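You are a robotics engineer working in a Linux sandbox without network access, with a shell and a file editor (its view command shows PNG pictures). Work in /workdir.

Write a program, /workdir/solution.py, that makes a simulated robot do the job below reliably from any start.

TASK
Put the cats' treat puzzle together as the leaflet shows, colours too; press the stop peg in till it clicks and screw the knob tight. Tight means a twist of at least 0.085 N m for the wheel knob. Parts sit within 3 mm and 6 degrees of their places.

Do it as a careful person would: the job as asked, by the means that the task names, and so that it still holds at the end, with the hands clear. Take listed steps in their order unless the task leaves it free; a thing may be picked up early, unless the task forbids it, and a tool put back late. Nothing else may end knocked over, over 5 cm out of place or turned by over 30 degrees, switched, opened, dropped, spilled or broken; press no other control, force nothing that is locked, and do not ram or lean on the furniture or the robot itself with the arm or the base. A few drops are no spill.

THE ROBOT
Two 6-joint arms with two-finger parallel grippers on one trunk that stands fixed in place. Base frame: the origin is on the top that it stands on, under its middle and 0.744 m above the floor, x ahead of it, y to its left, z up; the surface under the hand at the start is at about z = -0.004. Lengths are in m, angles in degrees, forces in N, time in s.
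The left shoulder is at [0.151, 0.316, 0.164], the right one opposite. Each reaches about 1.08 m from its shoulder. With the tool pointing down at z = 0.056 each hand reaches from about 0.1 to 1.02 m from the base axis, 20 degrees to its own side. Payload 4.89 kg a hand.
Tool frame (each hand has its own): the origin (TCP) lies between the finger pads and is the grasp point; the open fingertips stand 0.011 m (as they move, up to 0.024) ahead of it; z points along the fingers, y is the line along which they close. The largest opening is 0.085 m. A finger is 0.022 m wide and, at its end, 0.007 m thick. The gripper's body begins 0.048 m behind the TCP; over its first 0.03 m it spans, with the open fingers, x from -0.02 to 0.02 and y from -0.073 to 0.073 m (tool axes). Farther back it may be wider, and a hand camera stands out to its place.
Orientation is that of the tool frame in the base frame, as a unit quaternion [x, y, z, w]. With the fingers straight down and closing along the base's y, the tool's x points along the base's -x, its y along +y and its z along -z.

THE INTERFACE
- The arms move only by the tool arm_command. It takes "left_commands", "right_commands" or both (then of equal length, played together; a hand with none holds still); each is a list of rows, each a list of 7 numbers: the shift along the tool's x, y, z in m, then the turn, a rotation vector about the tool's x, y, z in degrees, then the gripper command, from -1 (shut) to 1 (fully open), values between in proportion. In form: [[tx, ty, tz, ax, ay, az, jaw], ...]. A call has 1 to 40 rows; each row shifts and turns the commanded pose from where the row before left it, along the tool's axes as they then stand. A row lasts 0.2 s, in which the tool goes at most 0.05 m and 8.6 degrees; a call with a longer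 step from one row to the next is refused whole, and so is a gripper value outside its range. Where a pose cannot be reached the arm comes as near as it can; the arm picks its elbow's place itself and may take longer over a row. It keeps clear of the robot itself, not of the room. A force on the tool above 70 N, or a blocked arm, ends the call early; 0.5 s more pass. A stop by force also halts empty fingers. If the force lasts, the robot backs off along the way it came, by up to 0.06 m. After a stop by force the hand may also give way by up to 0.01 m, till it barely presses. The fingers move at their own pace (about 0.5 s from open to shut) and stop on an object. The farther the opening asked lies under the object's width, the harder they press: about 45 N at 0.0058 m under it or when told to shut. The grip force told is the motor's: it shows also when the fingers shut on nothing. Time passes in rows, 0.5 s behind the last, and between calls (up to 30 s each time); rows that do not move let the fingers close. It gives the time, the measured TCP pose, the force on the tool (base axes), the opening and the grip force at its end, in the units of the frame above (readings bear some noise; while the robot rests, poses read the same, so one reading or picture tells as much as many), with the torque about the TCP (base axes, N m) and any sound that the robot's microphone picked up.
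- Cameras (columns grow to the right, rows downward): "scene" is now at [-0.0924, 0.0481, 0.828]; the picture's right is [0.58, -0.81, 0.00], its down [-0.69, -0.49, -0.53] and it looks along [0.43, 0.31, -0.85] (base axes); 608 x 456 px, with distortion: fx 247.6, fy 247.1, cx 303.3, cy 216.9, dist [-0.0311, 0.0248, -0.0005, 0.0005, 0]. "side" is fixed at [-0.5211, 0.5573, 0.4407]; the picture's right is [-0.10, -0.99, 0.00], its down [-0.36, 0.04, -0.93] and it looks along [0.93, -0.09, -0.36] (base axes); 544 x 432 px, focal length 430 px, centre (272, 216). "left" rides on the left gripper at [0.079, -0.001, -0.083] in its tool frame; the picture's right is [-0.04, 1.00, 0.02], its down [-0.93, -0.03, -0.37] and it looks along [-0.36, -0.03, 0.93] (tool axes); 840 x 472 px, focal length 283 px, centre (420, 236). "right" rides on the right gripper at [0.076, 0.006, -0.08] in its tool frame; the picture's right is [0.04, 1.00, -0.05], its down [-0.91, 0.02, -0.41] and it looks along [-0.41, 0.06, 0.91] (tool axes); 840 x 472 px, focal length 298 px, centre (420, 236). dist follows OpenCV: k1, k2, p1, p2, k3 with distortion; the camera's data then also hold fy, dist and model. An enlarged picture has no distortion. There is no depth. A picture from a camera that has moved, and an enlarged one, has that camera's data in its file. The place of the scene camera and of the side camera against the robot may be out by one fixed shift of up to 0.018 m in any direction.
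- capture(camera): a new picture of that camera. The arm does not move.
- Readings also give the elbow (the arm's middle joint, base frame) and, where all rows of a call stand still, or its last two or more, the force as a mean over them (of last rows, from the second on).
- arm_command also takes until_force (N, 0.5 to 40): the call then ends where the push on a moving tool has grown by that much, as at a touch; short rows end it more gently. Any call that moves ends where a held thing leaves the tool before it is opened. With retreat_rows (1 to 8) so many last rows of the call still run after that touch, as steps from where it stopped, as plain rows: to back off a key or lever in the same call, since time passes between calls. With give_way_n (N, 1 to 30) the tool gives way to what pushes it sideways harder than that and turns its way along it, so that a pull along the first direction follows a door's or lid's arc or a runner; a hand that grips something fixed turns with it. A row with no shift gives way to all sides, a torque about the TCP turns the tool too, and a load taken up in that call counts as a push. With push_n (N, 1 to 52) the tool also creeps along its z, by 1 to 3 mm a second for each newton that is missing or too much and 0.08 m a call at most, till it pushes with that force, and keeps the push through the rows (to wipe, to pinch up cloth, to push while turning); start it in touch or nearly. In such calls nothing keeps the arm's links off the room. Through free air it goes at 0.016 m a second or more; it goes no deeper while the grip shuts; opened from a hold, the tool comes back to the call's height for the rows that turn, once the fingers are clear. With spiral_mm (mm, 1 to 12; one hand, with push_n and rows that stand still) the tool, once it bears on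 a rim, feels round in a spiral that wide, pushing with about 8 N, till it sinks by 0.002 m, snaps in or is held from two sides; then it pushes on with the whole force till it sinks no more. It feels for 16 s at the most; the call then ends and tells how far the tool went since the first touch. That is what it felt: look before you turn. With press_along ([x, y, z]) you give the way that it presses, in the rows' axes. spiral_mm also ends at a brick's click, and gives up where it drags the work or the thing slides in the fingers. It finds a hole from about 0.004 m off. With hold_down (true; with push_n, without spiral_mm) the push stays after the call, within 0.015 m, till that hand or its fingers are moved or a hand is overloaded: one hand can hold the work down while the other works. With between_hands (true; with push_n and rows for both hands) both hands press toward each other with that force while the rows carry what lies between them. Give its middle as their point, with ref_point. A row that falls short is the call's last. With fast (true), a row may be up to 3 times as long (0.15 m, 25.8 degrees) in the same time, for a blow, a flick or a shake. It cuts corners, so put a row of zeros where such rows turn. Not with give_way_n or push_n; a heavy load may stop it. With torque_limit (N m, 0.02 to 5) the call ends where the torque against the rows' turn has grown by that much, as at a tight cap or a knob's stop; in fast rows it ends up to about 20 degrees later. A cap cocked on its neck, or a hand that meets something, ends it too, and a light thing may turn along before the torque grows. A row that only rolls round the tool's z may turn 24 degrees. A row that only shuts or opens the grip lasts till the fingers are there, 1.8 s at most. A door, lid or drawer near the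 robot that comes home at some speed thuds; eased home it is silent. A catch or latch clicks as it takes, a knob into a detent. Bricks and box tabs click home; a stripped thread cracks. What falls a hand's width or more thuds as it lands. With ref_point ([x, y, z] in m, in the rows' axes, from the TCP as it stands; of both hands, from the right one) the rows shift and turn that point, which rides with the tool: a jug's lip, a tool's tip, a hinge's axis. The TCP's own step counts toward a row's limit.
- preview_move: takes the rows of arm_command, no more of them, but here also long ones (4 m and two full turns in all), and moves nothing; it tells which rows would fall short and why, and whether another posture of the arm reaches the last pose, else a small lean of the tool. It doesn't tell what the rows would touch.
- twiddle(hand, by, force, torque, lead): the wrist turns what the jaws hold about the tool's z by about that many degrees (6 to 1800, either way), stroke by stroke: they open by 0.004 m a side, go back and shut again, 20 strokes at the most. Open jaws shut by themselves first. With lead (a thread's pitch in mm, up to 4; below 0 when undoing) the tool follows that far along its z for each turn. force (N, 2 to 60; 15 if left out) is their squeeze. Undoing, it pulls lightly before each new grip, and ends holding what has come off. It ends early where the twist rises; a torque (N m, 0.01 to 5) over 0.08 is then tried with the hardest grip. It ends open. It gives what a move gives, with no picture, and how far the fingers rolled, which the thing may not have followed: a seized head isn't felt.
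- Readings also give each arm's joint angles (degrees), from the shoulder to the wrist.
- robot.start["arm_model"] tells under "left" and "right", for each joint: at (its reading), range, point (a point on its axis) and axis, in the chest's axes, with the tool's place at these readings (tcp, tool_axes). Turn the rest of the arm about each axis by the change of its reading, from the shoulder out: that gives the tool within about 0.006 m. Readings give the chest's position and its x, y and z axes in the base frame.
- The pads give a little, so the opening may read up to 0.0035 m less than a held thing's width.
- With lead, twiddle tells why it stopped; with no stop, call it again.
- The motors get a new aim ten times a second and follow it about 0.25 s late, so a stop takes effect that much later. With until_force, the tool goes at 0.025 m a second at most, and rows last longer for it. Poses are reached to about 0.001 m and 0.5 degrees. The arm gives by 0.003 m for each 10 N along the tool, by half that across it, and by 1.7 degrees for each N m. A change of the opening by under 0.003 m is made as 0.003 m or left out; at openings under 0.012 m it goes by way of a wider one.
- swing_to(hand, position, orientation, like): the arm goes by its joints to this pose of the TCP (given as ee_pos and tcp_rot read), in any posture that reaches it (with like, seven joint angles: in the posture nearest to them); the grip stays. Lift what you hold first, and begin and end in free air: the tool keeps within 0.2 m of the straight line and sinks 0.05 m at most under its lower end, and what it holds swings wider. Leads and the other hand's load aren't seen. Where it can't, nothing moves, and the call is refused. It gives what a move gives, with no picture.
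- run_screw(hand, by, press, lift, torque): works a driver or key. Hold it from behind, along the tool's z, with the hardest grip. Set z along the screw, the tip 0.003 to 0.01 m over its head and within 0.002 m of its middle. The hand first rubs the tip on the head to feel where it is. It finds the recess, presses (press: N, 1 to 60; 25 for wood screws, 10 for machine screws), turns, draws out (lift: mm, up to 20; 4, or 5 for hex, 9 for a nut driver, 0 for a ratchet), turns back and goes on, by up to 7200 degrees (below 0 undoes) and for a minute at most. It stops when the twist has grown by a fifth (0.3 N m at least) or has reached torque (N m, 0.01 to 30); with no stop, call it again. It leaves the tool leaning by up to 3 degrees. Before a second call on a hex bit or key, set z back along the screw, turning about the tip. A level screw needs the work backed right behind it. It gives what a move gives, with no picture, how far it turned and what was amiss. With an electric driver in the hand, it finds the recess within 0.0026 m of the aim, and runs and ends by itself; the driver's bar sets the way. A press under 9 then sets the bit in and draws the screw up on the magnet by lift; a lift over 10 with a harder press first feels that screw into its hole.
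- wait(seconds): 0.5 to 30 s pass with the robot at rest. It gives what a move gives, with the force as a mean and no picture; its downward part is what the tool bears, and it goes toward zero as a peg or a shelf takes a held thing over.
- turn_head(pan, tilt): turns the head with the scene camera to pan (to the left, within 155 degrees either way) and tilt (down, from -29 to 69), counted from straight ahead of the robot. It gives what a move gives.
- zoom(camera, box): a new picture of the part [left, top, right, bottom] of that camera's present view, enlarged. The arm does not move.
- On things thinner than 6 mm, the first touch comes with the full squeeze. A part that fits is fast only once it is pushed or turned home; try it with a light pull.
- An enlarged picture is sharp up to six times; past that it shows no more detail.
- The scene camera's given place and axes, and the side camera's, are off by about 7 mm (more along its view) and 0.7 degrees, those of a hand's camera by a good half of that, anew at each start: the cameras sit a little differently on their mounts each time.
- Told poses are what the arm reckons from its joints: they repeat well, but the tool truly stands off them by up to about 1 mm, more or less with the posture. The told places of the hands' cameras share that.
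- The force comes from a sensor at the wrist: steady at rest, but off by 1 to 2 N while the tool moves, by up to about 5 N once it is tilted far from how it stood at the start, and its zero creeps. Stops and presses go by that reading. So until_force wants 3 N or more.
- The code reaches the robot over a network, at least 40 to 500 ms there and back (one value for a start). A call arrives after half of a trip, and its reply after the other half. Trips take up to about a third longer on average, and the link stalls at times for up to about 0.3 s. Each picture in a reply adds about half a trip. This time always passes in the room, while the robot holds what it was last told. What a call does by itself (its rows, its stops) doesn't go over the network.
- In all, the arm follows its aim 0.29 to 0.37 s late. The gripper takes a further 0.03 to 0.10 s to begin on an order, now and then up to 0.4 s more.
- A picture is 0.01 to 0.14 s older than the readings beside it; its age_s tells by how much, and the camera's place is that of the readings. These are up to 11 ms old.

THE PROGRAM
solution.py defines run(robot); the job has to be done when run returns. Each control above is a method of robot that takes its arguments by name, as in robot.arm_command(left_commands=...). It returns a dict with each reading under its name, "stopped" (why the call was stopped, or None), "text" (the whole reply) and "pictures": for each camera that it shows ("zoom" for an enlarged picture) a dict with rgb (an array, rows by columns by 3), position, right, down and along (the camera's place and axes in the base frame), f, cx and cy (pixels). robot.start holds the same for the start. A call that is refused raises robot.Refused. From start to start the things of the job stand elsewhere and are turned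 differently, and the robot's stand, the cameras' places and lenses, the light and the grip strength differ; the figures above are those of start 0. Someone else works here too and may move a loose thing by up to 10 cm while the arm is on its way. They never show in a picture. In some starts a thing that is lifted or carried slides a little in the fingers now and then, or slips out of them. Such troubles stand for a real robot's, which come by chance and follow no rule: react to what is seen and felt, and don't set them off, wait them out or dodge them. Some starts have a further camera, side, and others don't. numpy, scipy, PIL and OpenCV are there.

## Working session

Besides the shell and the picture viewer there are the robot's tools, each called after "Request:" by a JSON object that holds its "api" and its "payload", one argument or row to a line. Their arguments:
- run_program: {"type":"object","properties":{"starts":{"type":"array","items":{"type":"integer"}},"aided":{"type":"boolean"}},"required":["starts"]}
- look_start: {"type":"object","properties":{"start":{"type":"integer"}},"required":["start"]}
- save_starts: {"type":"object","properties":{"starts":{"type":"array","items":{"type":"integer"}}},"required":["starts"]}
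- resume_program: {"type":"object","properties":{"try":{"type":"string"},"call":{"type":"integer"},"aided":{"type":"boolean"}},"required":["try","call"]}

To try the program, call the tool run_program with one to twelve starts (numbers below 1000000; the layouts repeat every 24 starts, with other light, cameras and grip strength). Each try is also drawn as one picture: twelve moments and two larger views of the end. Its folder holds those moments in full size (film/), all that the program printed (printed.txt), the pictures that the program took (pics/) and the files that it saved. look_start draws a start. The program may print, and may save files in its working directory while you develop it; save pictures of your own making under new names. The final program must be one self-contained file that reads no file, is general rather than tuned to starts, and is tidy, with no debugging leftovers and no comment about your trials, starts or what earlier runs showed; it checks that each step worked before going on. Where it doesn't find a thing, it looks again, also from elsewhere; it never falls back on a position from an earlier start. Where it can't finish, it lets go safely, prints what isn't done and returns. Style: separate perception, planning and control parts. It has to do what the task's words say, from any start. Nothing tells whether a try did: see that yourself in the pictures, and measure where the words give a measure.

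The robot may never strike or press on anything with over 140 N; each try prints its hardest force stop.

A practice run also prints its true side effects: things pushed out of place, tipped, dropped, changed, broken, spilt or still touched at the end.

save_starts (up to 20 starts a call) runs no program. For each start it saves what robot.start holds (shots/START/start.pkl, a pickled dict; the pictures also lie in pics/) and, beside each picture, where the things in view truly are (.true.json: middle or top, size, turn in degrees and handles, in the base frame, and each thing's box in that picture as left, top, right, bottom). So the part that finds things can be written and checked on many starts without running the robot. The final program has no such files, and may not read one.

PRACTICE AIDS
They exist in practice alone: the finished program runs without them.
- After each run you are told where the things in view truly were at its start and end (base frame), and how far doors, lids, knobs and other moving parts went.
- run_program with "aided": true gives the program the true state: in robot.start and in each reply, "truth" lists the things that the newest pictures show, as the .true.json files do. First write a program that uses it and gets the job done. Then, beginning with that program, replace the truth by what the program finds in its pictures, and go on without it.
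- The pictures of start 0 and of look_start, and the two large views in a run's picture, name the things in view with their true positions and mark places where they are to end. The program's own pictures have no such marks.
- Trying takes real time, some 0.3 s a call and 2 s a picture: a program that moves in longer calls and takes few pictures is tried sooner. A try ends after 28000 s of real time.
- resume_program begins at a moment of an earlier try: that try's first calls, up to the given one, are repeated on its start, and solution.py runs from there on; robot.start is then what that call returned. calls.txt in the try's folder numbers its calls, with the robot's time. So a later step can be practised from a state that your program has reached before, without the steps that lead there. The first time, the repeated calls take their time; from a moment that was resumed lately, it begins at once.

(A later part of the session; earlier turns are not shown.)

View /workdir/pics/m.png

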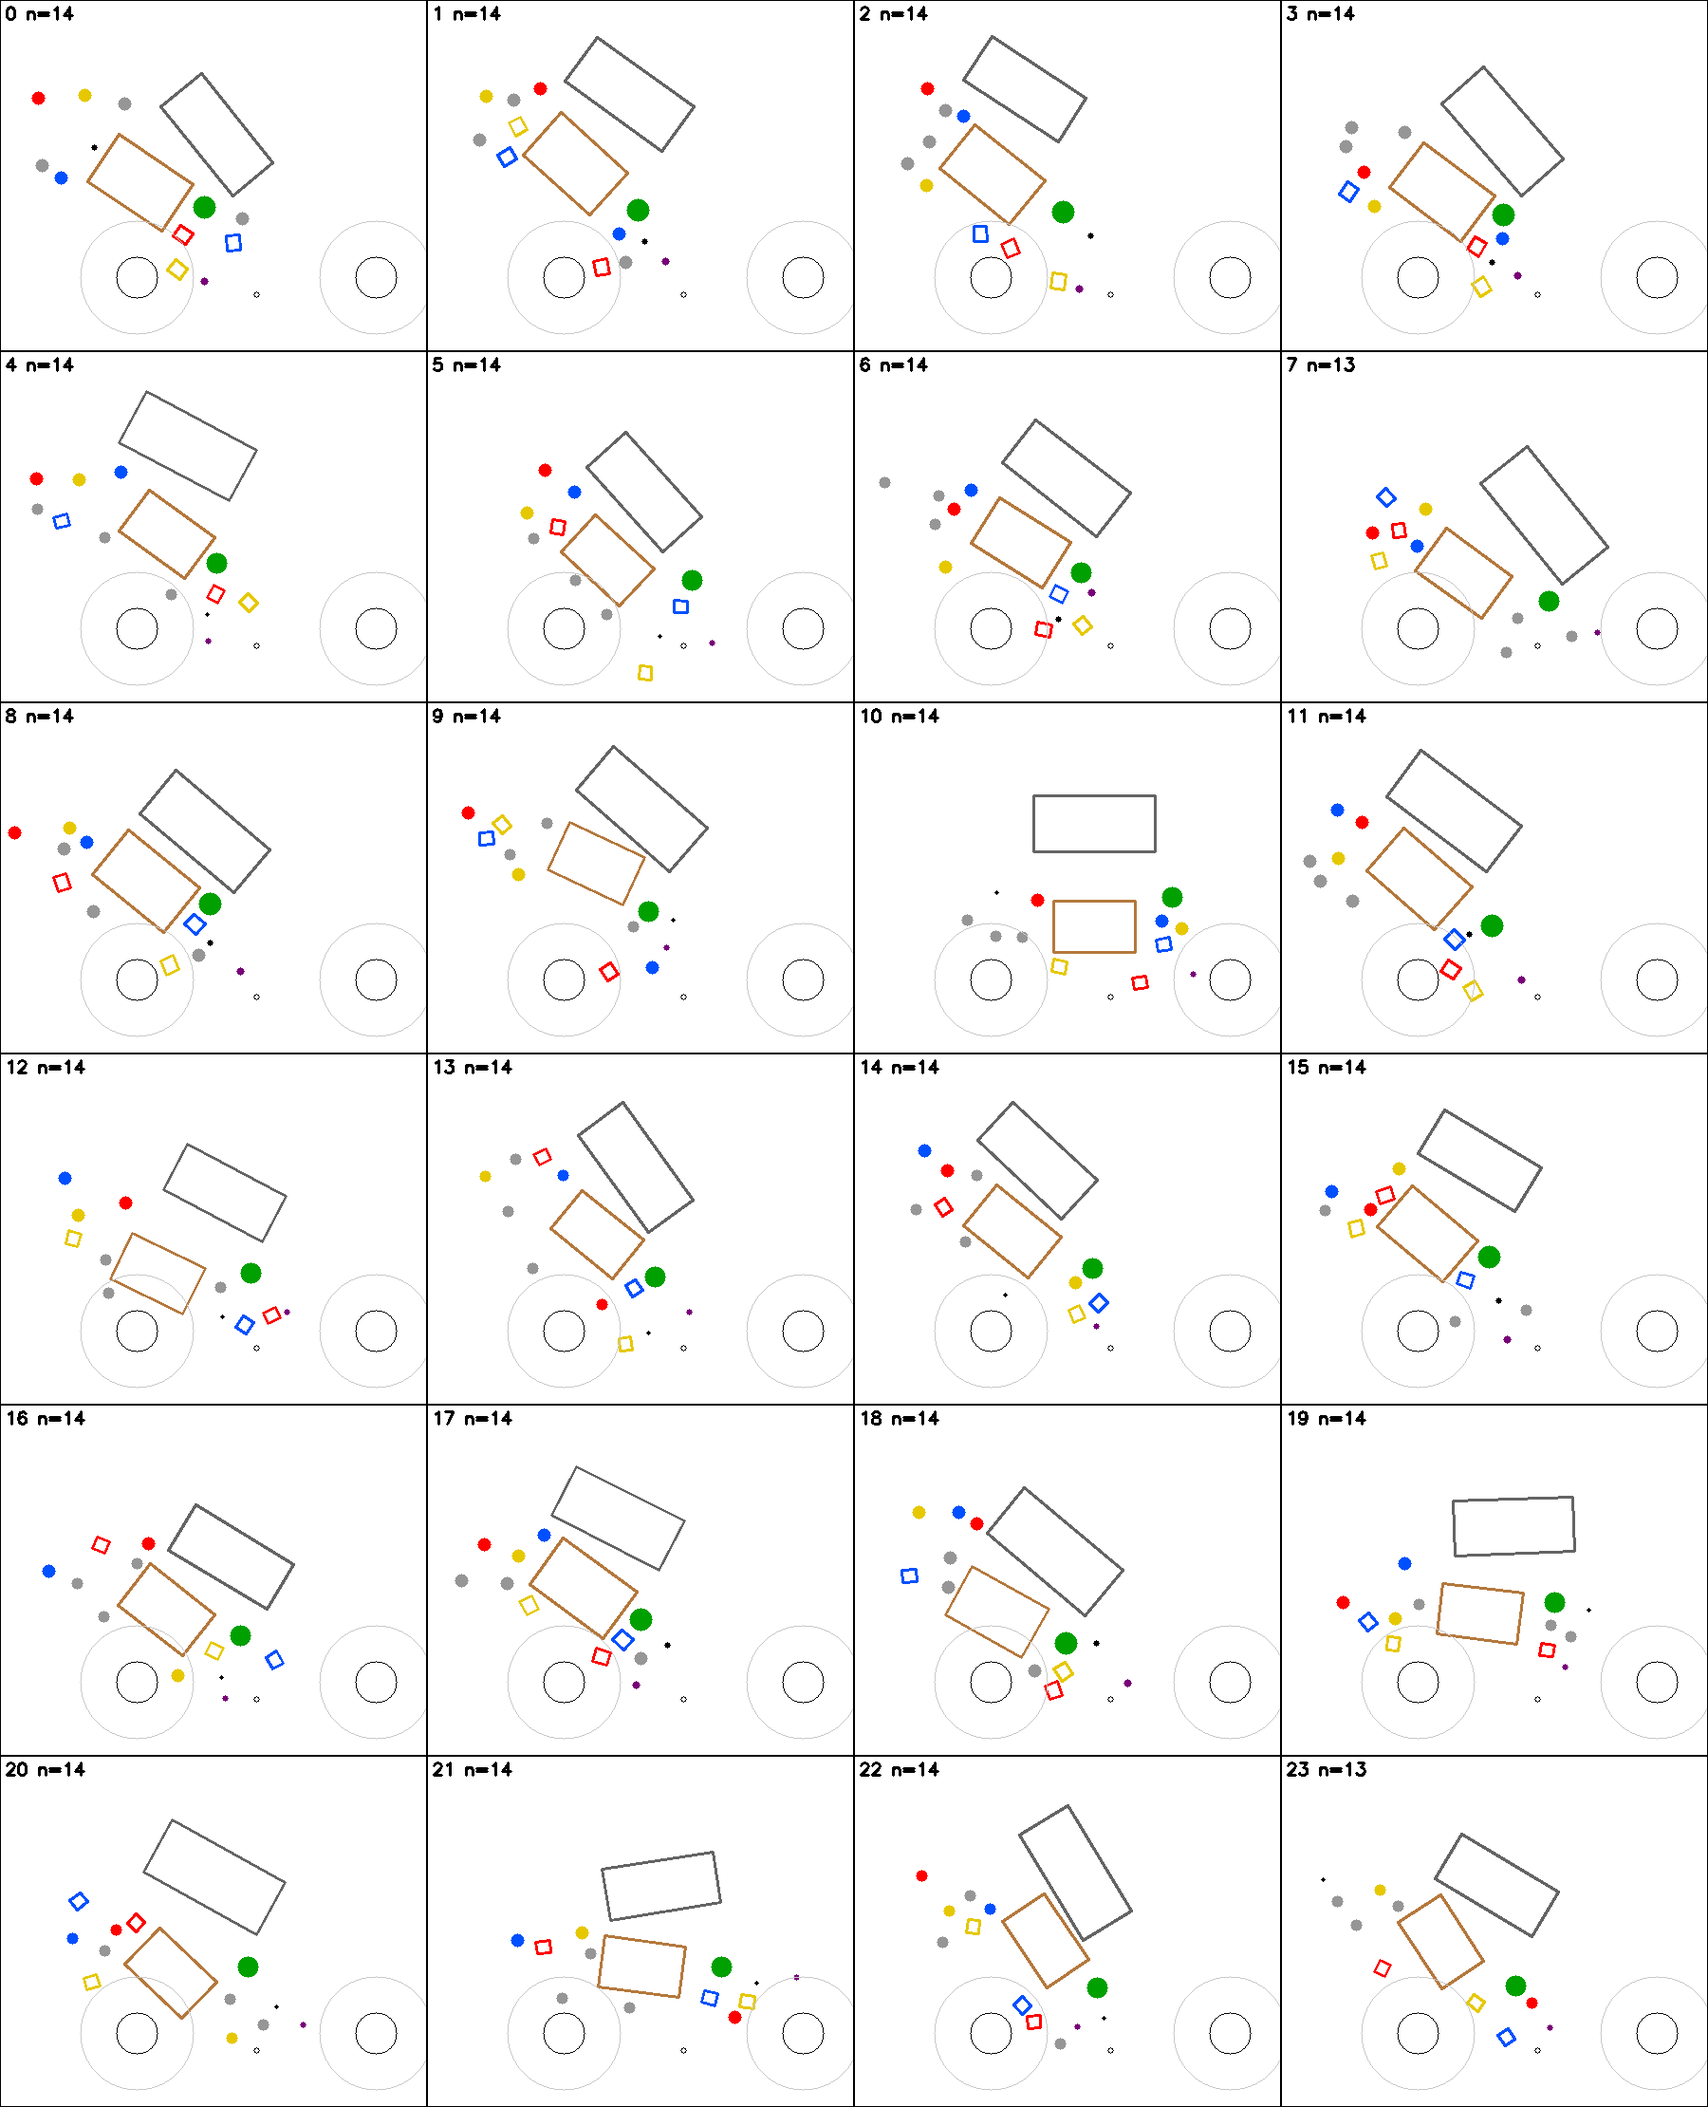

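```bash
cd /workdir; cat > solution.py <<'E'
import numpy as np
from scipy.spatial.transform import Rotation as R
def rows_to(p0,R0,p1,R1,jaw,step=0.045,ang=8):
    rv=(R0.inv()*R1).as_rotvec()
    n=int(max(1,np.ceil(np.linalg.norm(p1-p0)/step),np.ceil(np.degrees(np.linalg.norm(rv))/ang)))
    rows=[]
    for i in range(n):
        Ri=R0*R.from_rotvec(rv*i/n)
        rows.append([*map(float,Ri.inv().apply((p1-p0)/n)),*map(float,np.degrees(rv/n)),jaw])
    return rows
def down(yaw,pitch=0): return R.from_euler('z',yaw,degrees=True)*R.from_quat([0,1,0,0])*R.from_euler('y',pitch,degrees=True)
def run(robot):
    s=robot.start
    print([a for a in dir(robot) if not a.startswith('_')])
    def go(h,p,Rr):
        nonlocal s
        s=robot.arm_command(**{h+'_commands':rows_to(np.array(s[h+'_ee_pos']),R.from_quat(s[h+'_tcp_rot']),np.array(p),Rr,1)})
        print(s['text'],list(s['pictures']),list(s))
    go('left',[0.40,0.06,0.26],down(0,-30))
    robot.capture(camera='left')
    for b in ([220,20,420,170],[420,20,620,170],[220,150,420,300],[420,150,620,300]):
        r=robot.zoom(camera='left',box=b); print(r['text'],{k:(v if k!='rgb' else v.shape) for k,v in r['pictures']['zoom'].items()})
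    robot.zoom(camera='scene',box=[290,20,480,180])
    go('left',[0.30,0.06,0.2],down(0,0))
    robot.capture(camera='left')
    r=robot.preview_move(left_commands=[[0.3,0,0.1,0,0,0,1]]); print(r)
E
```

```text
(no output)
```

Request:
{"api": "run_program", "payload": {
  "starts": [10],
  "aided": true
}}

```text
start 10: the program ran to its end; ended at 8 s after 10 calls; force stops 0; side effects: none; picture: runs/003_start10/film.png
truly, at the start (base frame, m): puzzle board middle [0.245, 0.055, 0.019], turned -90.0 degrees; red slider middle [0.048, -0.106, 0.01], turned -82.0 degrees; treat cup middle [0.268, 0.502, 0.008], turned -124.0 degrees; red dome middle [0.337, 0.256, 0.011], turned -136.0 degrees; blue slider middle [0.182, -0.189, 0.01], turned -79.0 degrees; treat cup middle [0.208, 0.307, 0.008], turned -101.0 degrees; blue dome middle [0.264, -0.183, 0.011], turned -72.0 degrees; yellow slider middle [0.105, 0.178, 0.01], turned -101.0 degrees; treat cup middle [0.211, 0.402, 0.008], turned -68.0 degrees; yellow dome middle [0.239, -0.252, 0.011], turned -132.0 degrees; treat wheel middle [0.35, -0.218, 0.003], turned -104.0 degrees; stop peg middle [0.364, 0.4, 0.008], turned -119.0 degrees; wheel knob middle [0.08, -0.292, 0.002], turned -92.0 degrees; puzzle leaflet middle [0.606, 0.056, 0.128], turned -90.0 degrees
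truly, at the end (base frame, m): puzzle board middle [0.245, 0.055, 0.019], turned -90.0 degrees; red slider middle [0.048, -0.106, 0.01], turned -82.0 degrees; treat cup middle [0.268, 0.502, 0.008], turned -124.0 degrees; red dome middle [0.337, 0.256, 0.011], turned -136.0 degrees; blue slider middle [0.182, -0.189, 0.01], turned -79.0 degrees; treat cup middle [0.208, 0.307, 0.008], turned -101.0 degrees; blue dome middle [0.264, -0.183, 0.011], turned -72.0 degrees; yellow slider middle [0.105, 0.178, 0.01], turned -101.0 degrees; treat cup middle [0.211, 0.402, 0.008], turned -68.0 degrees; yellow dome middle [0.239, -0.252, 0.011], turned -132.0 degrees; treat wheel middle [0.35, -0.218, 0.003], turned -104.0 degrees; stop peg middle [0.364, 0.4, 0.008], turned -119.0 degrees; wheel knob middle [0.08, -0.292, 0.002], turned -92.0 degrees; puzzle leaflet middle [0.606, 0.056, 0.128], turned -90.0 degrees
the tool's z of", 'chest position', 'chest axes', 'head pan, tilt', 'truth', 'pictures']
{'stopped': None, 'text': "left hand would fall short: row 1 (row 1: the arm would meet the robot's body; short by 0.037 m and 0.0 degrees; no clear posture reaches the last pose from here)", 'left hand would fall short': "row 1 (row 1: the arm would meet the robot's body; short by 0.037 m and 0.0 degrees; no clear posture reaches the last pose from here)", 'truth': [{'name': 'puzzle board', 'centre': [0.245, 0.055, 0.019], 'size': [0.284, 0.18, 0.051], 'yaw': -90.0, 'tilt': 0, 'foot_top_z': [-0.006, 0.045]}, {'name': 'red slider', 'centre': [0.048, -0.106, 0.01], 'size': [0.047, 0.042, 0.032], 'yaw': -82.0, 'tilt': 0, 'foot_top_z': [-0.006, 0.026]}, {'name': 'treat cup', 'centre': [0.268, 0.502, 0.008], 'size': [0.044, 0.044, 0.028], 'yaw': -124.0, 'tilt': 0, 'foot_top_z': [-0.006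, 0.022]}, {'name': 'red dome', 'centre': [0.337, 0.256, 0.011], 'size': [0.047, 0.047, 0.033], 'yaw': -136.0, 'tilt': 0, 'foot_top_z': [-0.006, 0.027]}, {'name': 'blue slider', 'centre': [0.182, -0.189, 0.01], 'size': [0.047, 0.042, 0.032], 'yaw': -79.0, 'tilt': 0, 'foot_top_z': [-0.006, 0.026]}, {'name': 'treat cup', 'centre': [0.208, 0.307, 0.008], 'size': [0.044, 0.044, 0.028], 'yaw': -101.0, 'tilt': 0, 'foot_top_z': [-0.006, 0.022]}, {'name': 'blue dome', 'centre': [0.264, -0.183, 0.011], 'size': [0.047, 0.047, 0.033], 'yaw': -72.0, 'tilt': 0, 'foot_top_z': [-0.006, 0.027]}, {'name': 'yellow slider', 'centre': [0.105, 0.178, 0.01], 'size': [0.047, 0.042, 0.032], 'yaw': -101.0, 'tilt': 0, 'foot_top_z': [-0.006, 0.026]}, {'name': 'treat cup', 'centre': [0.211, 0.402, 0.008], 'size': [0.044, 0.044, 0.028], 'yaw': -68.0, 'tilt': 0, 'foot_top_z': [-0.006, 0.022]}, {'name': 'yellow dome', 'centre': [0.239, -0.252, 0.011], 'size': [0.047, 0.047, 0.033], 'yaw': -132.0, 'tilt': 0, 'foot_top_z': [-0.006, 0.027]}, {'name': 'treat wheel', 'centre': [0.35, -0.218, 0.003], 'size': [0.076, 0.074, 0.017], 'yaw': -104.0, 'tilt': 0, 'foot_top_z': [-0.006, 0.011]}, {'name': 'stop peg', 'centre': [0.364, 0.4, 0.008], 'size': [0.019, 0.019, 0.028], 'yaw': -119.0, 'tilt': 0, 'foot_top_z': [-0.006, 0.022]}, {'name': 'wheel knob', 'centre': [0.08, -0.292, 0.002], 'size': [0.026, 0.026, 0.016], 'yaw': -92.0, 'tilt': 0, 'foot_top_z': [-0.006, 0.01]}, {'name': 'puzzle leaflet', 'centre': [0.606, 0.056, 0.128], 'size': [0.426, 0.195, 0.269], 'yaw': -90.0, 'tilt': 0, 'foot_top_z': [-0.006, 0.263]}], 'pictures': {}}
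```

```bash
cd /workdir/runs/003_start10; ls -R; cat calls.txt; cut -c1-900 printed.txt | head -60
```

```text
.:
calls.txt
film
film.png
pics
printed.txt
solution.py

./film:
00_0s.png
01_0s.png
02_0s.png
03_7s.png
04_7s.png
05_7s.png
06_7s.png
07_7s.png
08_7s.png
09_8s.png
10_8s.png
11_8s.png

./pics:
000_left.json
000_left.png
000_right.json
000_right.png
000_scene.json
000_scene.png
000_side.json
000_side.png
002_left.json
002_left.png
003_zoom.json
003_zoom.png
004_zoom.json
004_zoom.png
005_zoom.json
005_zoom.png
006_zoom.json
006_zoom.png
007_zoom.json
007_zoom.png
010_left.json
010_left.png
1 2.5 s arm_command
2 2.8 s capture
3 3.2 s zoom
4 3.6 s zoom
5 4.0 s zoom
6 4.4 s zoom
7 4.8 s zoom
8 6.7 s arm_command
9 7.0 s capture
10 7.4 s preview_move
['Refused', 'start']
time_s: 2.5
left_ee_pos: [0.401, 0.0599, 0.2602]
left_tcp_rot: [0.0, 0.966, -0.001, 0.257]
left_force: [-0.2, 0.5, 0.2]
left_ft_torque: [-0.06, -0.02, -0.02]
left_opening: 0.0852
left_grip_force: 0.1
left_joint angles: [40.0, -6.8, 0.0, 120.3, 137.2, 108.6, 36.1]
left_elbow: [0.017, 0.4469, 0.5858]
right_ee_pos: [0.6373, -0.4568, 0.3066]
right_tcp_rot: [0.0, 1.0, 0.0, 0.0]
right_force: [0.1, 0.5, 0.1]
right_ft_torque: [-0.06, 0.02, -0.02]
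right_opening: 0.0852
right_grip_force: 0.1
right_joint angles: [-17.1, 9.8, 0.0, 85.2, 95.0, 90.0, -17.1]
right_elbow: [0.1311, -0.4341, 0.5832]
left joints allow a turn about the tool's z of: [210.0, -130.0]
chest position: [0.0001, -0.0002, 0.164]
chest axes: [[1.0, 0.0, 0.0], [0.0, 1.0, 0.0], [0.0, 0.0, 1.0]]
head pan, tilt: [17.9, 68.8] [] ['stopped', 'text', 'time_s', 'left_ee_pos', 'left_tcp_rot', 'left_force', 'left_ft_torque', 'left_opening', 'left_grip_force', 'left_joint angles', 'left_elbow', 'right_ee_pos', 'right_tcp_rot', 'right_force', 'right_ft_torque', 'right_opening', 'right_grip_force', 'right_joint angles', 'right_elbow', "left joints allow a turn about the tool's z of", 'chest position', 'chest axes', 'head pan, tilt', 'truth', 'pictures']
3.15 times; it has an f, cx and cy of its own {'position': array([0.2905, 0.0605, 0.2939]), 'right': array([-0.0154,  0.9996,  0.0245]), 'down': array([ 0.6192, -0.0097,  0.7852]), 'along': array([ 0.7851,  0.0272, -0.6188]), 'f': 953.1, 'cx': 734.7, 'cy': 679.7, 'age_s': 0.026, 'rgb': (472, 840, 3)}
3.15 times; it has an f, cx and cy of its own {'position': array([0.2905, 0.0605, 0.2939]), 'right': array([-0.0154,  0.9996,  0.0245]), 'down': array([ 0.6191, -0.0097,  0.7852]), 'along': array([ 0.7851,  0.0272, -0.6188]), 'f': 953.1, 'cx': 105.3, 'cy': 679.7, 'age_s': 0.035, 'rgb': (472, 840, 3)}
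3.15 times; it has an f, cx and cy of its own {'position': array([0.2905, 0.0605, 0.2939]), 'right': array([-0.0154,  0.9996,  0.0245]), 'down': array([ 0.6191, -0.0097,  0.7852]), 'along': array([ 0.7851,  0.0272, -0.6188]), 'f': 953.1, 'cx': 734.7, 'cy': 270.6, 'age_s': 0.044, 'rgb': (472, 840, 3)}
3.15 times; it has an f, cx and cy of its own {'position': array([0.2905, 0.0605, 0.2939]), 'right': array([-0.0154,  0.9996,  0.0245]), 'down': array([ 0.6191, -0.0097,  0.7852]), 'along': array([ 0.7851,  0.0272, -0.6188]), 'f': 953.1, 'cx': 105.3, 'cy': 270.6, 'age_s': 0.029, 'rgb': (472, 840, 3)}
time_s: 6.7
left_ee_pos: [0.2999, 0.0595, 0.1994]
left_tcp_rot: [0.001, 1.0, 0.001, 0.001]
left_force: [0.2, -0.1, -0.2]
left_ft_torque: [0.0, 0.05, 0.0]
left_opening: 0.0852
left_grip_force: 0.2
left_joint angles: [38.4, -7.1, 0.0, 118.8, 111.7, 90.2, 38.3]
left_elbow: [0.0142, 0.4471, 0.586]
right_ee_pos: [0.6372, -0.4567, 0.3066]
right_tcp_rot: [0.0, 1.0, 0.0, 0.0]
right_force: [-0.1, 0.4, 0.5]
right_ft_torque: [-0.06, 0.0, -0.02]
right_opening: 0.0852
right_grip_force: 0.0
right_joint angles: [-17.1, 9.8, 0.0, 85.3, 95.0, 90.0, -17.1]
right_elbow: [0.1311, -0.4341, 0.5832]
left joints allow a turn about the tool's z of: [210.0, -130.0]
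chest position: [0.0001, -0.0002, 0.164]
chest axes: [[1.0, 0.0, 0.0], [0.0, 1.0, 0.0], [0.0, 0.0, 1.0]]
head pan, tilt: [17.9, 68.8] [] ['stopped', 'text', 'time_s', 'left_ee_pos', 'left_tcp_rot', 'left_force', 'left_ft_torque', 'left_opening', 'left_grip_force', 'left_joint angles', 'left_elbow', 'right_ee_pos', 'right_tcp_rot', 'right_force', 'right_ft_torque', 'right_opening', 'right_grip_force', 'right_joint angles', 'right_elbow', "left joints allow a turn about the tool's z of", 'chest position', 'chest axes', 'head pan, tilt', 'truth', 'pictures']
{'stopped': None, 'text': "left hand would fall short: row 1 (row 1: the arm would meet the robot's body; short by 0.037 m and 0.0 degrees; no clear posture reaches the last pose from here)", 'left hand would fall short': "row 1 (row 1: the arm would meet the robot's body; short by 0.037 m and 0.0 degrees; no clear posture reaches the last pose from here)", 'truth': [{'name': 'puzzle board', 'centre': [0.245, 0.055, 0.019], 'size': [0.284, 0.18, 0.051], 'yaw': -90.0, 'tilt': 0, 'foot_top_z': [-0.006, 0.045]}, {'name': 'red slider', 'centre': [0.048, -0.106, 0.01], 'size': [0.047, 0.042, 0.032], 'yaw': -82.0, 'tilt': 0, 'foot_top_z': [-0.006, 0.026]}, {'name': 'treat cup', 'centre': [0.268, 0.502, 0.008], 'size': [0.044, 0.044, 0.028], 'yaw': -124.0, 'tilt': 0, 'foot_top_z': [-0.006, 0.022]}, {'name': 'red dome', 'centre': [0.337, 0.256, 0.011], 'size': [0.047, 0.047, 0.033], 'yaw': -136.
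```

View /workdir/runs/003_start10/film.png

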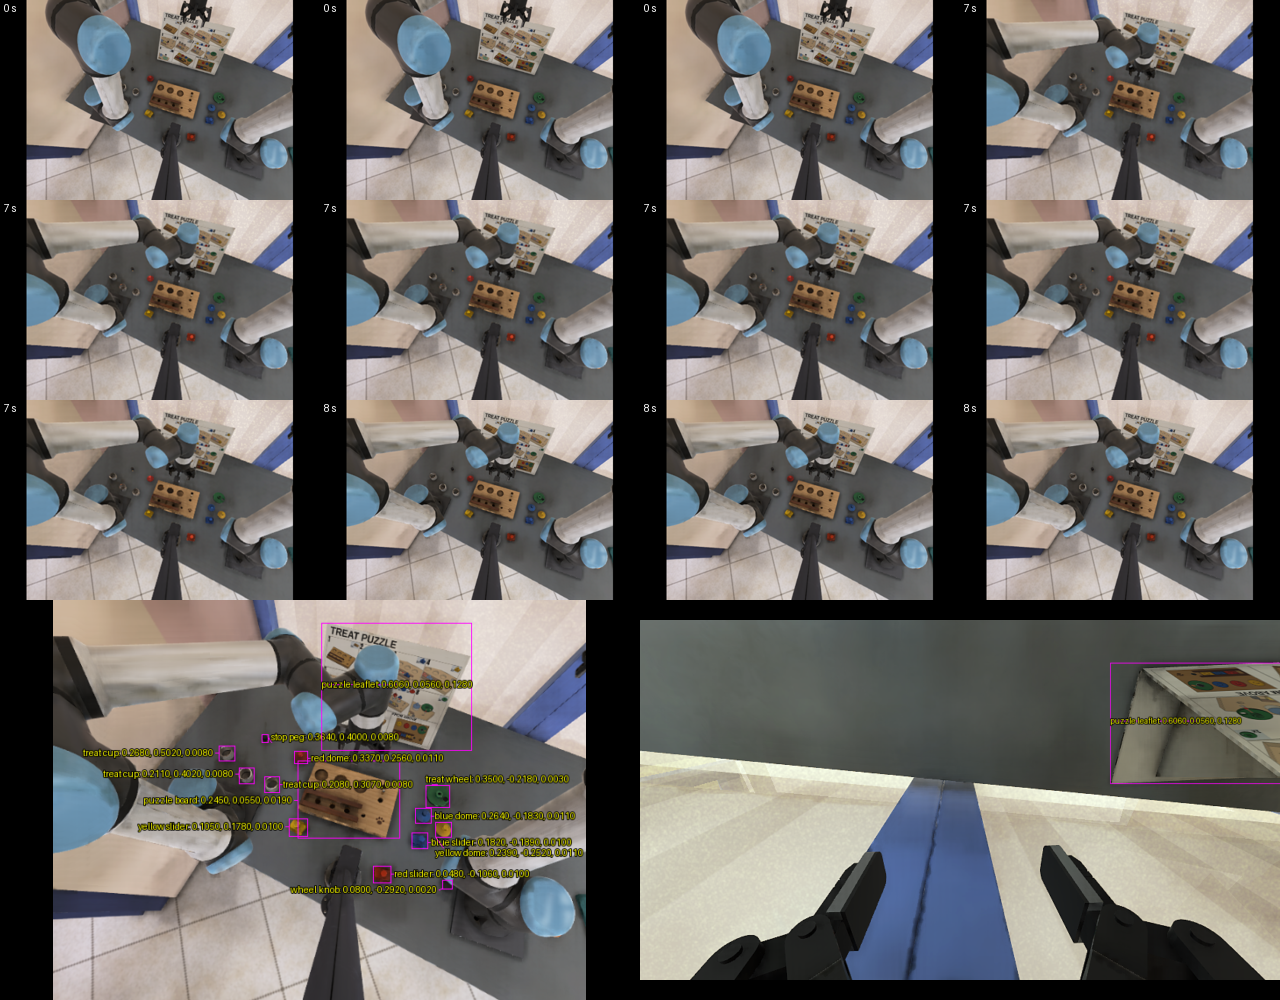

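```bash
cd /workdir; python3 -c "
import cv2,numpy as np
d='runs/003_start10/pics/'
r=lambda n:cv2.imread(d+n+'.png')
a=np.vstack([np.hstack([r('003_zoom'),r('004_zoom')]),np.hstack([r('005_zoom'),r('006_zoom')])])[::-1,::-1]
cv2.imwrite('pics/m.png',np.vstack([a,np.hstack([r('002_left'),r('010_left')])]))
"
```

```text
(no output)
```

View /workdir/pics/m.png

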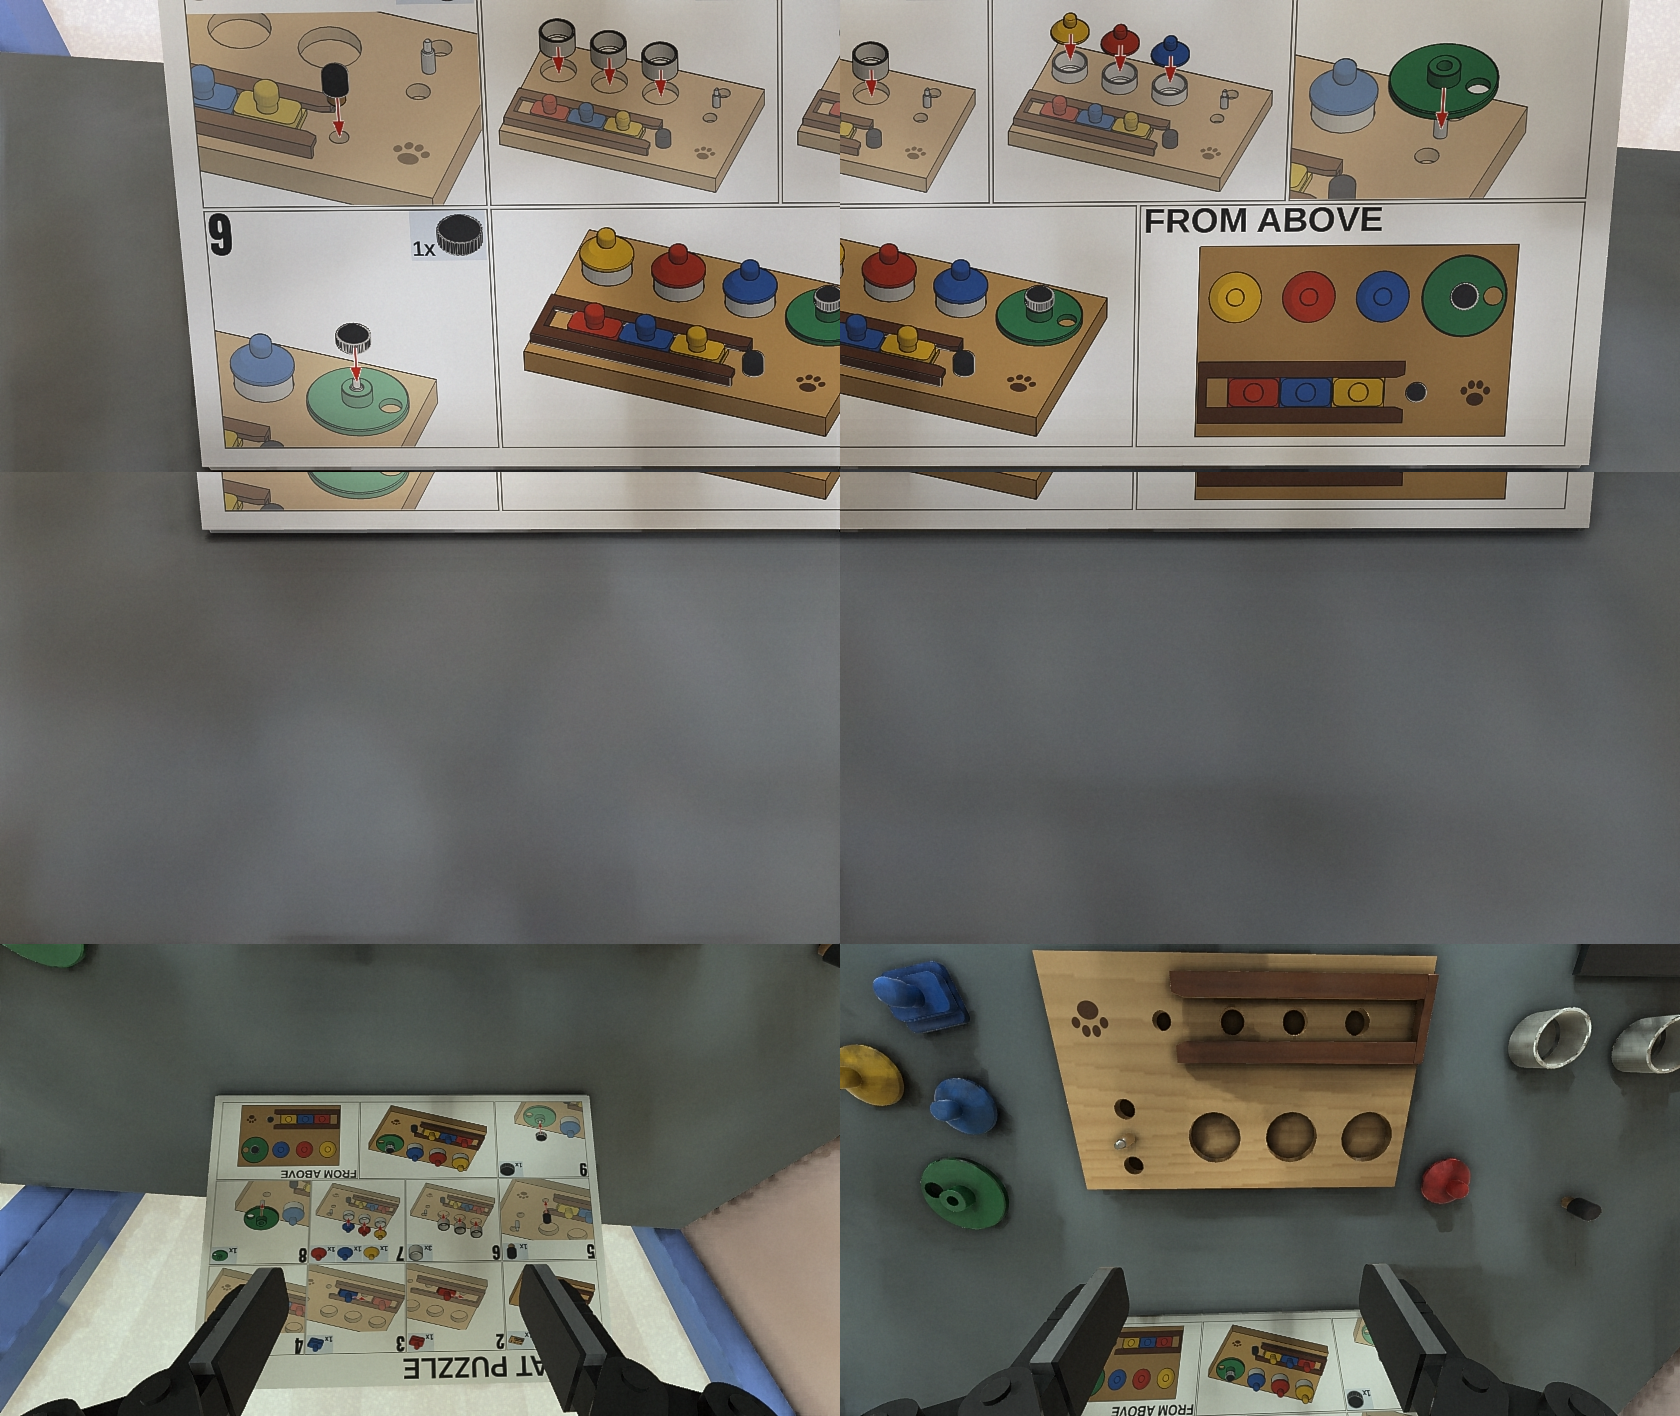

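```bash
cd /workdir; cat > base.py <<'E'
import numpy as np
from scipy.spatial.transform import Rotation as R
def rows_to(p0,R0,p1,R1,jaw,step=0.045,ang=8):
    rv=(R0.inv()*R1).as_rotvec()
    n=int(max(1,np.ceil(np.linalg.norm(p1-p0)/step),np.ceil(np.degrees(np.linalg.norm(rv))/ang)))
    rows=[]
    for i in range(n):
        Ri=R0*R.from_rotvec(rv*i/n)
        rows.append([*map(float,Ri.inv().apply((p1-p0)/n)),*map(float,np.degrees(rv/n)),jaw])
    return rows
def down(yaw,pitch=0): return R.from_euler('z',yaw,degrees=True)*R.from_quat([0,1,0,0])*R.from_euler('y',pitch,degrees=True)
def proj(c,P):
    d=np.array(P)-c['position']; z=d@c['along']
    return np.array([c['cx']+c['f']*(d@c['right'])/z,c['cy']+c['f']*(d@c['down'])/z]),z
E
cat base.py > solution.py; cat >> solution.py <<'E'
def run(robot):
    s=robot.start
    T=s['truth']
    g=lambda n,i=0:[t for t in T if t['name']==n][i]['centre']
    def go(h,p,Rr):
        nonlocal s
        s=robot.arm_command(**{h+'_commands':rows_to(np.array(s[h+'_ee_pos']),R.from_quat(s[h+'_tcp_rot']),np.array(p),Rr,1)})
        print(s[h+'_ee_pos'],s['stopped'])
    def zs(h,Ps):
        c=robot.capture(camera=h)['pictures'][h]
        for P,r in Ps:
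            (u,v),z=proj(c,P); k=r*c['f']/z
            try: robot.zoom(camera=h,box=[int(u-k),int(v-k),int(u+k),int(v+k)])
            except robot.Refused as e: print(e)
    go('left',[0.33,0.06,0.36],down(0,-40))
    zs('left',[([0.63,0.15,0.17],0.09),([0.63,-0.04,0.17],0.09)])
    go('left',[0.28,0.06,0.12],down(0,0))
    zs('left',[([0.2,0.0,0.03],0.035),([0.29,-0.05,0.03],0.04),([0.29,0.02,0.03],0.035),([0.2,0.16,0.03],0.04)])
    go('left',[0.28,0.22,0.2],down(90,0))
    go('left',[0.30,0.25,0.11],down(90,-55))
    zs('left',[(g('stop peg'),0.025),(g('treat cup',0),0.035),(g('treat cup',2),0.035)])
    go('left',[0.30,0.25,0.3],down(90,0))
    go('left',[0.45,0.6,0.3],down(0,0))
    go('right',[0.5,-0.4,0.3],down(90,0))
    go('right',[0.35,-0.36,0.07],down(90,-55))
    zs('right',[(g('treat wheel'),0.03),(g('yellow dome'),0.03),(g('blue dome'),0.03),(g('blue slider'),0.03),([0.29,-0.05,0.03],0.03),([0.2,0.02,0.03],0.04)])
    go('right',[0.35,-0.3,0.2],down(90,-55))
    go('right',[0.23,-0.13,0.1],down(90,-50))
    zs('right',[([0.29,-0.05,0.03],0.025),([0.2,0.02,0.03],0.03)])
E
```

```text
(no output)
```

Request:
{"api": "run_program", "payload": {
  "starts": [10],
  "aided": true
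}}

```text
start 10: the program ran to its end; ended at 34 s after 32 calls; force stops 0; side effects: none; picture: runs/004_start10/film.png
truly, at the start (base frame, m): puzzle board middle [0.245, 0.055, 0.019], turned -90.0 degrees; red slider middle [0.048, -0.106, 0.01], turned -82.0 degrees; treat cup middle [0.268, 0.502, 0.008], turned -124.0 degrees; red dome middle [0.337, 0.256, 0.011], turned -136.0 degrees; blue slider middle [0.182, -0.189, 0.01], turned -79.0 degrees; treat cup middle [0.208, 0.307, 0.008], turned -101.0 degrees; blue dome middle [0.264, -0.183, 0.011], turned -72.0 degrees; yellow slider middle [0.105, 0.178, 0.01], turned -101.0 degrees; treat cup middle [0.211, 0.402, 0.008], turned -68.0 degrees; yellow dome middle [0.239, -0.252, 0.011], turned -132.0 degrees; treat wheel middle [0.35, -0.218, 0.003], turned -104.0 degrees; stop peg middle [0.364, 0.4, 0.008], turned -119.0 degrees; wheel knob middle [0.08, -0.292, 0.002], turned -92.0 degrees; puzzle leaflet middle [0.606, 0.056, 0.128], turned -90.0 degrees
truly, at the end (base frame, m): puzzle board middle [0.245, 0.055, 0.019], turned -90.0 degrees; red slider middle [0.048, -0.106, 0.01], turned -82.0 degrees; treat cup middle [0.268, 0.502, 0.008], turned -124.0 degrees; red dome middle [0.337, 0.256, 0.011], turned -136.0 degrees; blue slider middle [0.182, -0.189, 0.01], turned -79.0 degrees; treat cup middle [0.208, 0.307, 0.008], turned -101.0 degrees; blue dome middle [0.264, -0.183, 0.011], turned -72.0 degrees; yellow slider middle [0.105, 0.178, 0.01], turned -101.0 degrees; treat cup middle [0.211, 0.402, 0.008], turned -68.0 degrees; yellow dome middle [0.239, -0.252, 0.011], turned -132.0 degrees; treat wheel middle [0.35, -0.218, 0.003], turned -104.0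 degrees; stop peg middle [0.364, 0.4, 0.008], turned -119.0 degrees; wheel knob middle [0.08, -0.292, 0.002], turned -92.0 degrees; puzzle leaflet middle [0.606, 0.056, 0.128], turned -90.0 degrees
[0.3294, 0.0603, 0.3607] None
[0.2796, 0.0606, 0.1193] None
[0.2803, 0.2203, 0.2] None
[0.3007, 0.2502, 0.1101] None
[0.2987, 0.2496, 0.3002] None
[0.4498, 0.6008, 0.2997] None
[0.5002, -0.3999, 0.3005] None
[0.3487, -0.3591, 0.0705] None
[0.3506, -0.2999, 0.2005] None
[0.2492, -0.1581, 0.1155] None
```

```bash
cd /workdir; cat > mont.py <<'E'
import sys,cv2,numpy as np,os
def mont(files,cols,out='pics/m.png',crop=None,scale=1,rot=False):
    ims=[]
    for f in files:
        im=cv2.imread(f) if isinstance(f,str) else f
        if rot: im=im[::-1,::-1].copy()
        if crop: im=im[:,crop[0]:crop[1]].copy()
        if scale!=1: im=cv2.resize(im,None,fx=scale,fy=scale,interpolation=cv2.INTER_AREA if scale<1 else cv2.INTER_CUBIC)
        if isinstance(f,str): cv2.putText(im,os.path.basename(f)[:-4],(3,14),0,.5,(0,255,255),1)
        ims.append(im)
    H=max(i.shape[0] for i in ims);W=max(i.shape[1] for i in ims)
    ims=[cv2.copyMakeBorder(i,0,H-i.shape[0],0,W-i.shape[1],0) for i in ims]
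    while len(ims)%cols: ims.append(np.zeros_like(ims[0]))
    cv2.imwrite(out,np.vstack([np.hstack(ims[i:i+cols]) for i in range(0,len(ims),cols)]))
E
ls runs/004_start10/pics/*.png; python3 -c "
from mont import *;import glob
f=sorted(glob.glob('runs/004_start10/pics/*zoom.png'))
mont(f[:8],2,rot=True);mont(f[8:],3,'pics/m2.png',rot=True,crop=(110,730))"
```

```text
runs/004_start10/pics/000_left.png
runs/004_start10/pics/000_right.png
runs/004_start10/pics/000_scene.png
runs/004_start10/pics/000_side.png
runs/004_start10/pics/002_left.png
runs/004_start10/pics/003_zoom.png
runs/004_start10/pics/004_zoom.png
runs/004_start10/pics/007_left.png
runs/004_start10/pics/008_zoom.png
runs/004_start10/pics/009_zoom.png
runs/004_start10/pics/010_zoom.png
runs/004_start10/pics/011_zoom.png
runs/004_start10/pics/015_left.png
runs/004_start10/pics/016_zoom.png
runs/004_start10/pics/017_zoom.png
runs/004_start10/pics/018_zoom.png
runs/004_start10/pics/025_right.png
runs/004_start10/pics/026_zoom.png
runs/004_start10/pics/027_zoom.png
runs/004_start10/pics/028_zoom.png
runs/004_start10/pics/029_zoom.png
runs/004_start10/pics/030_zoom.png
runs/004_start10/pics/031_zoom.png
runs/004_start10/pics/035_right.png
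runs/004_start10/pics/036_zoom.png
runs/004_start10/pics/037_zoom.png
```

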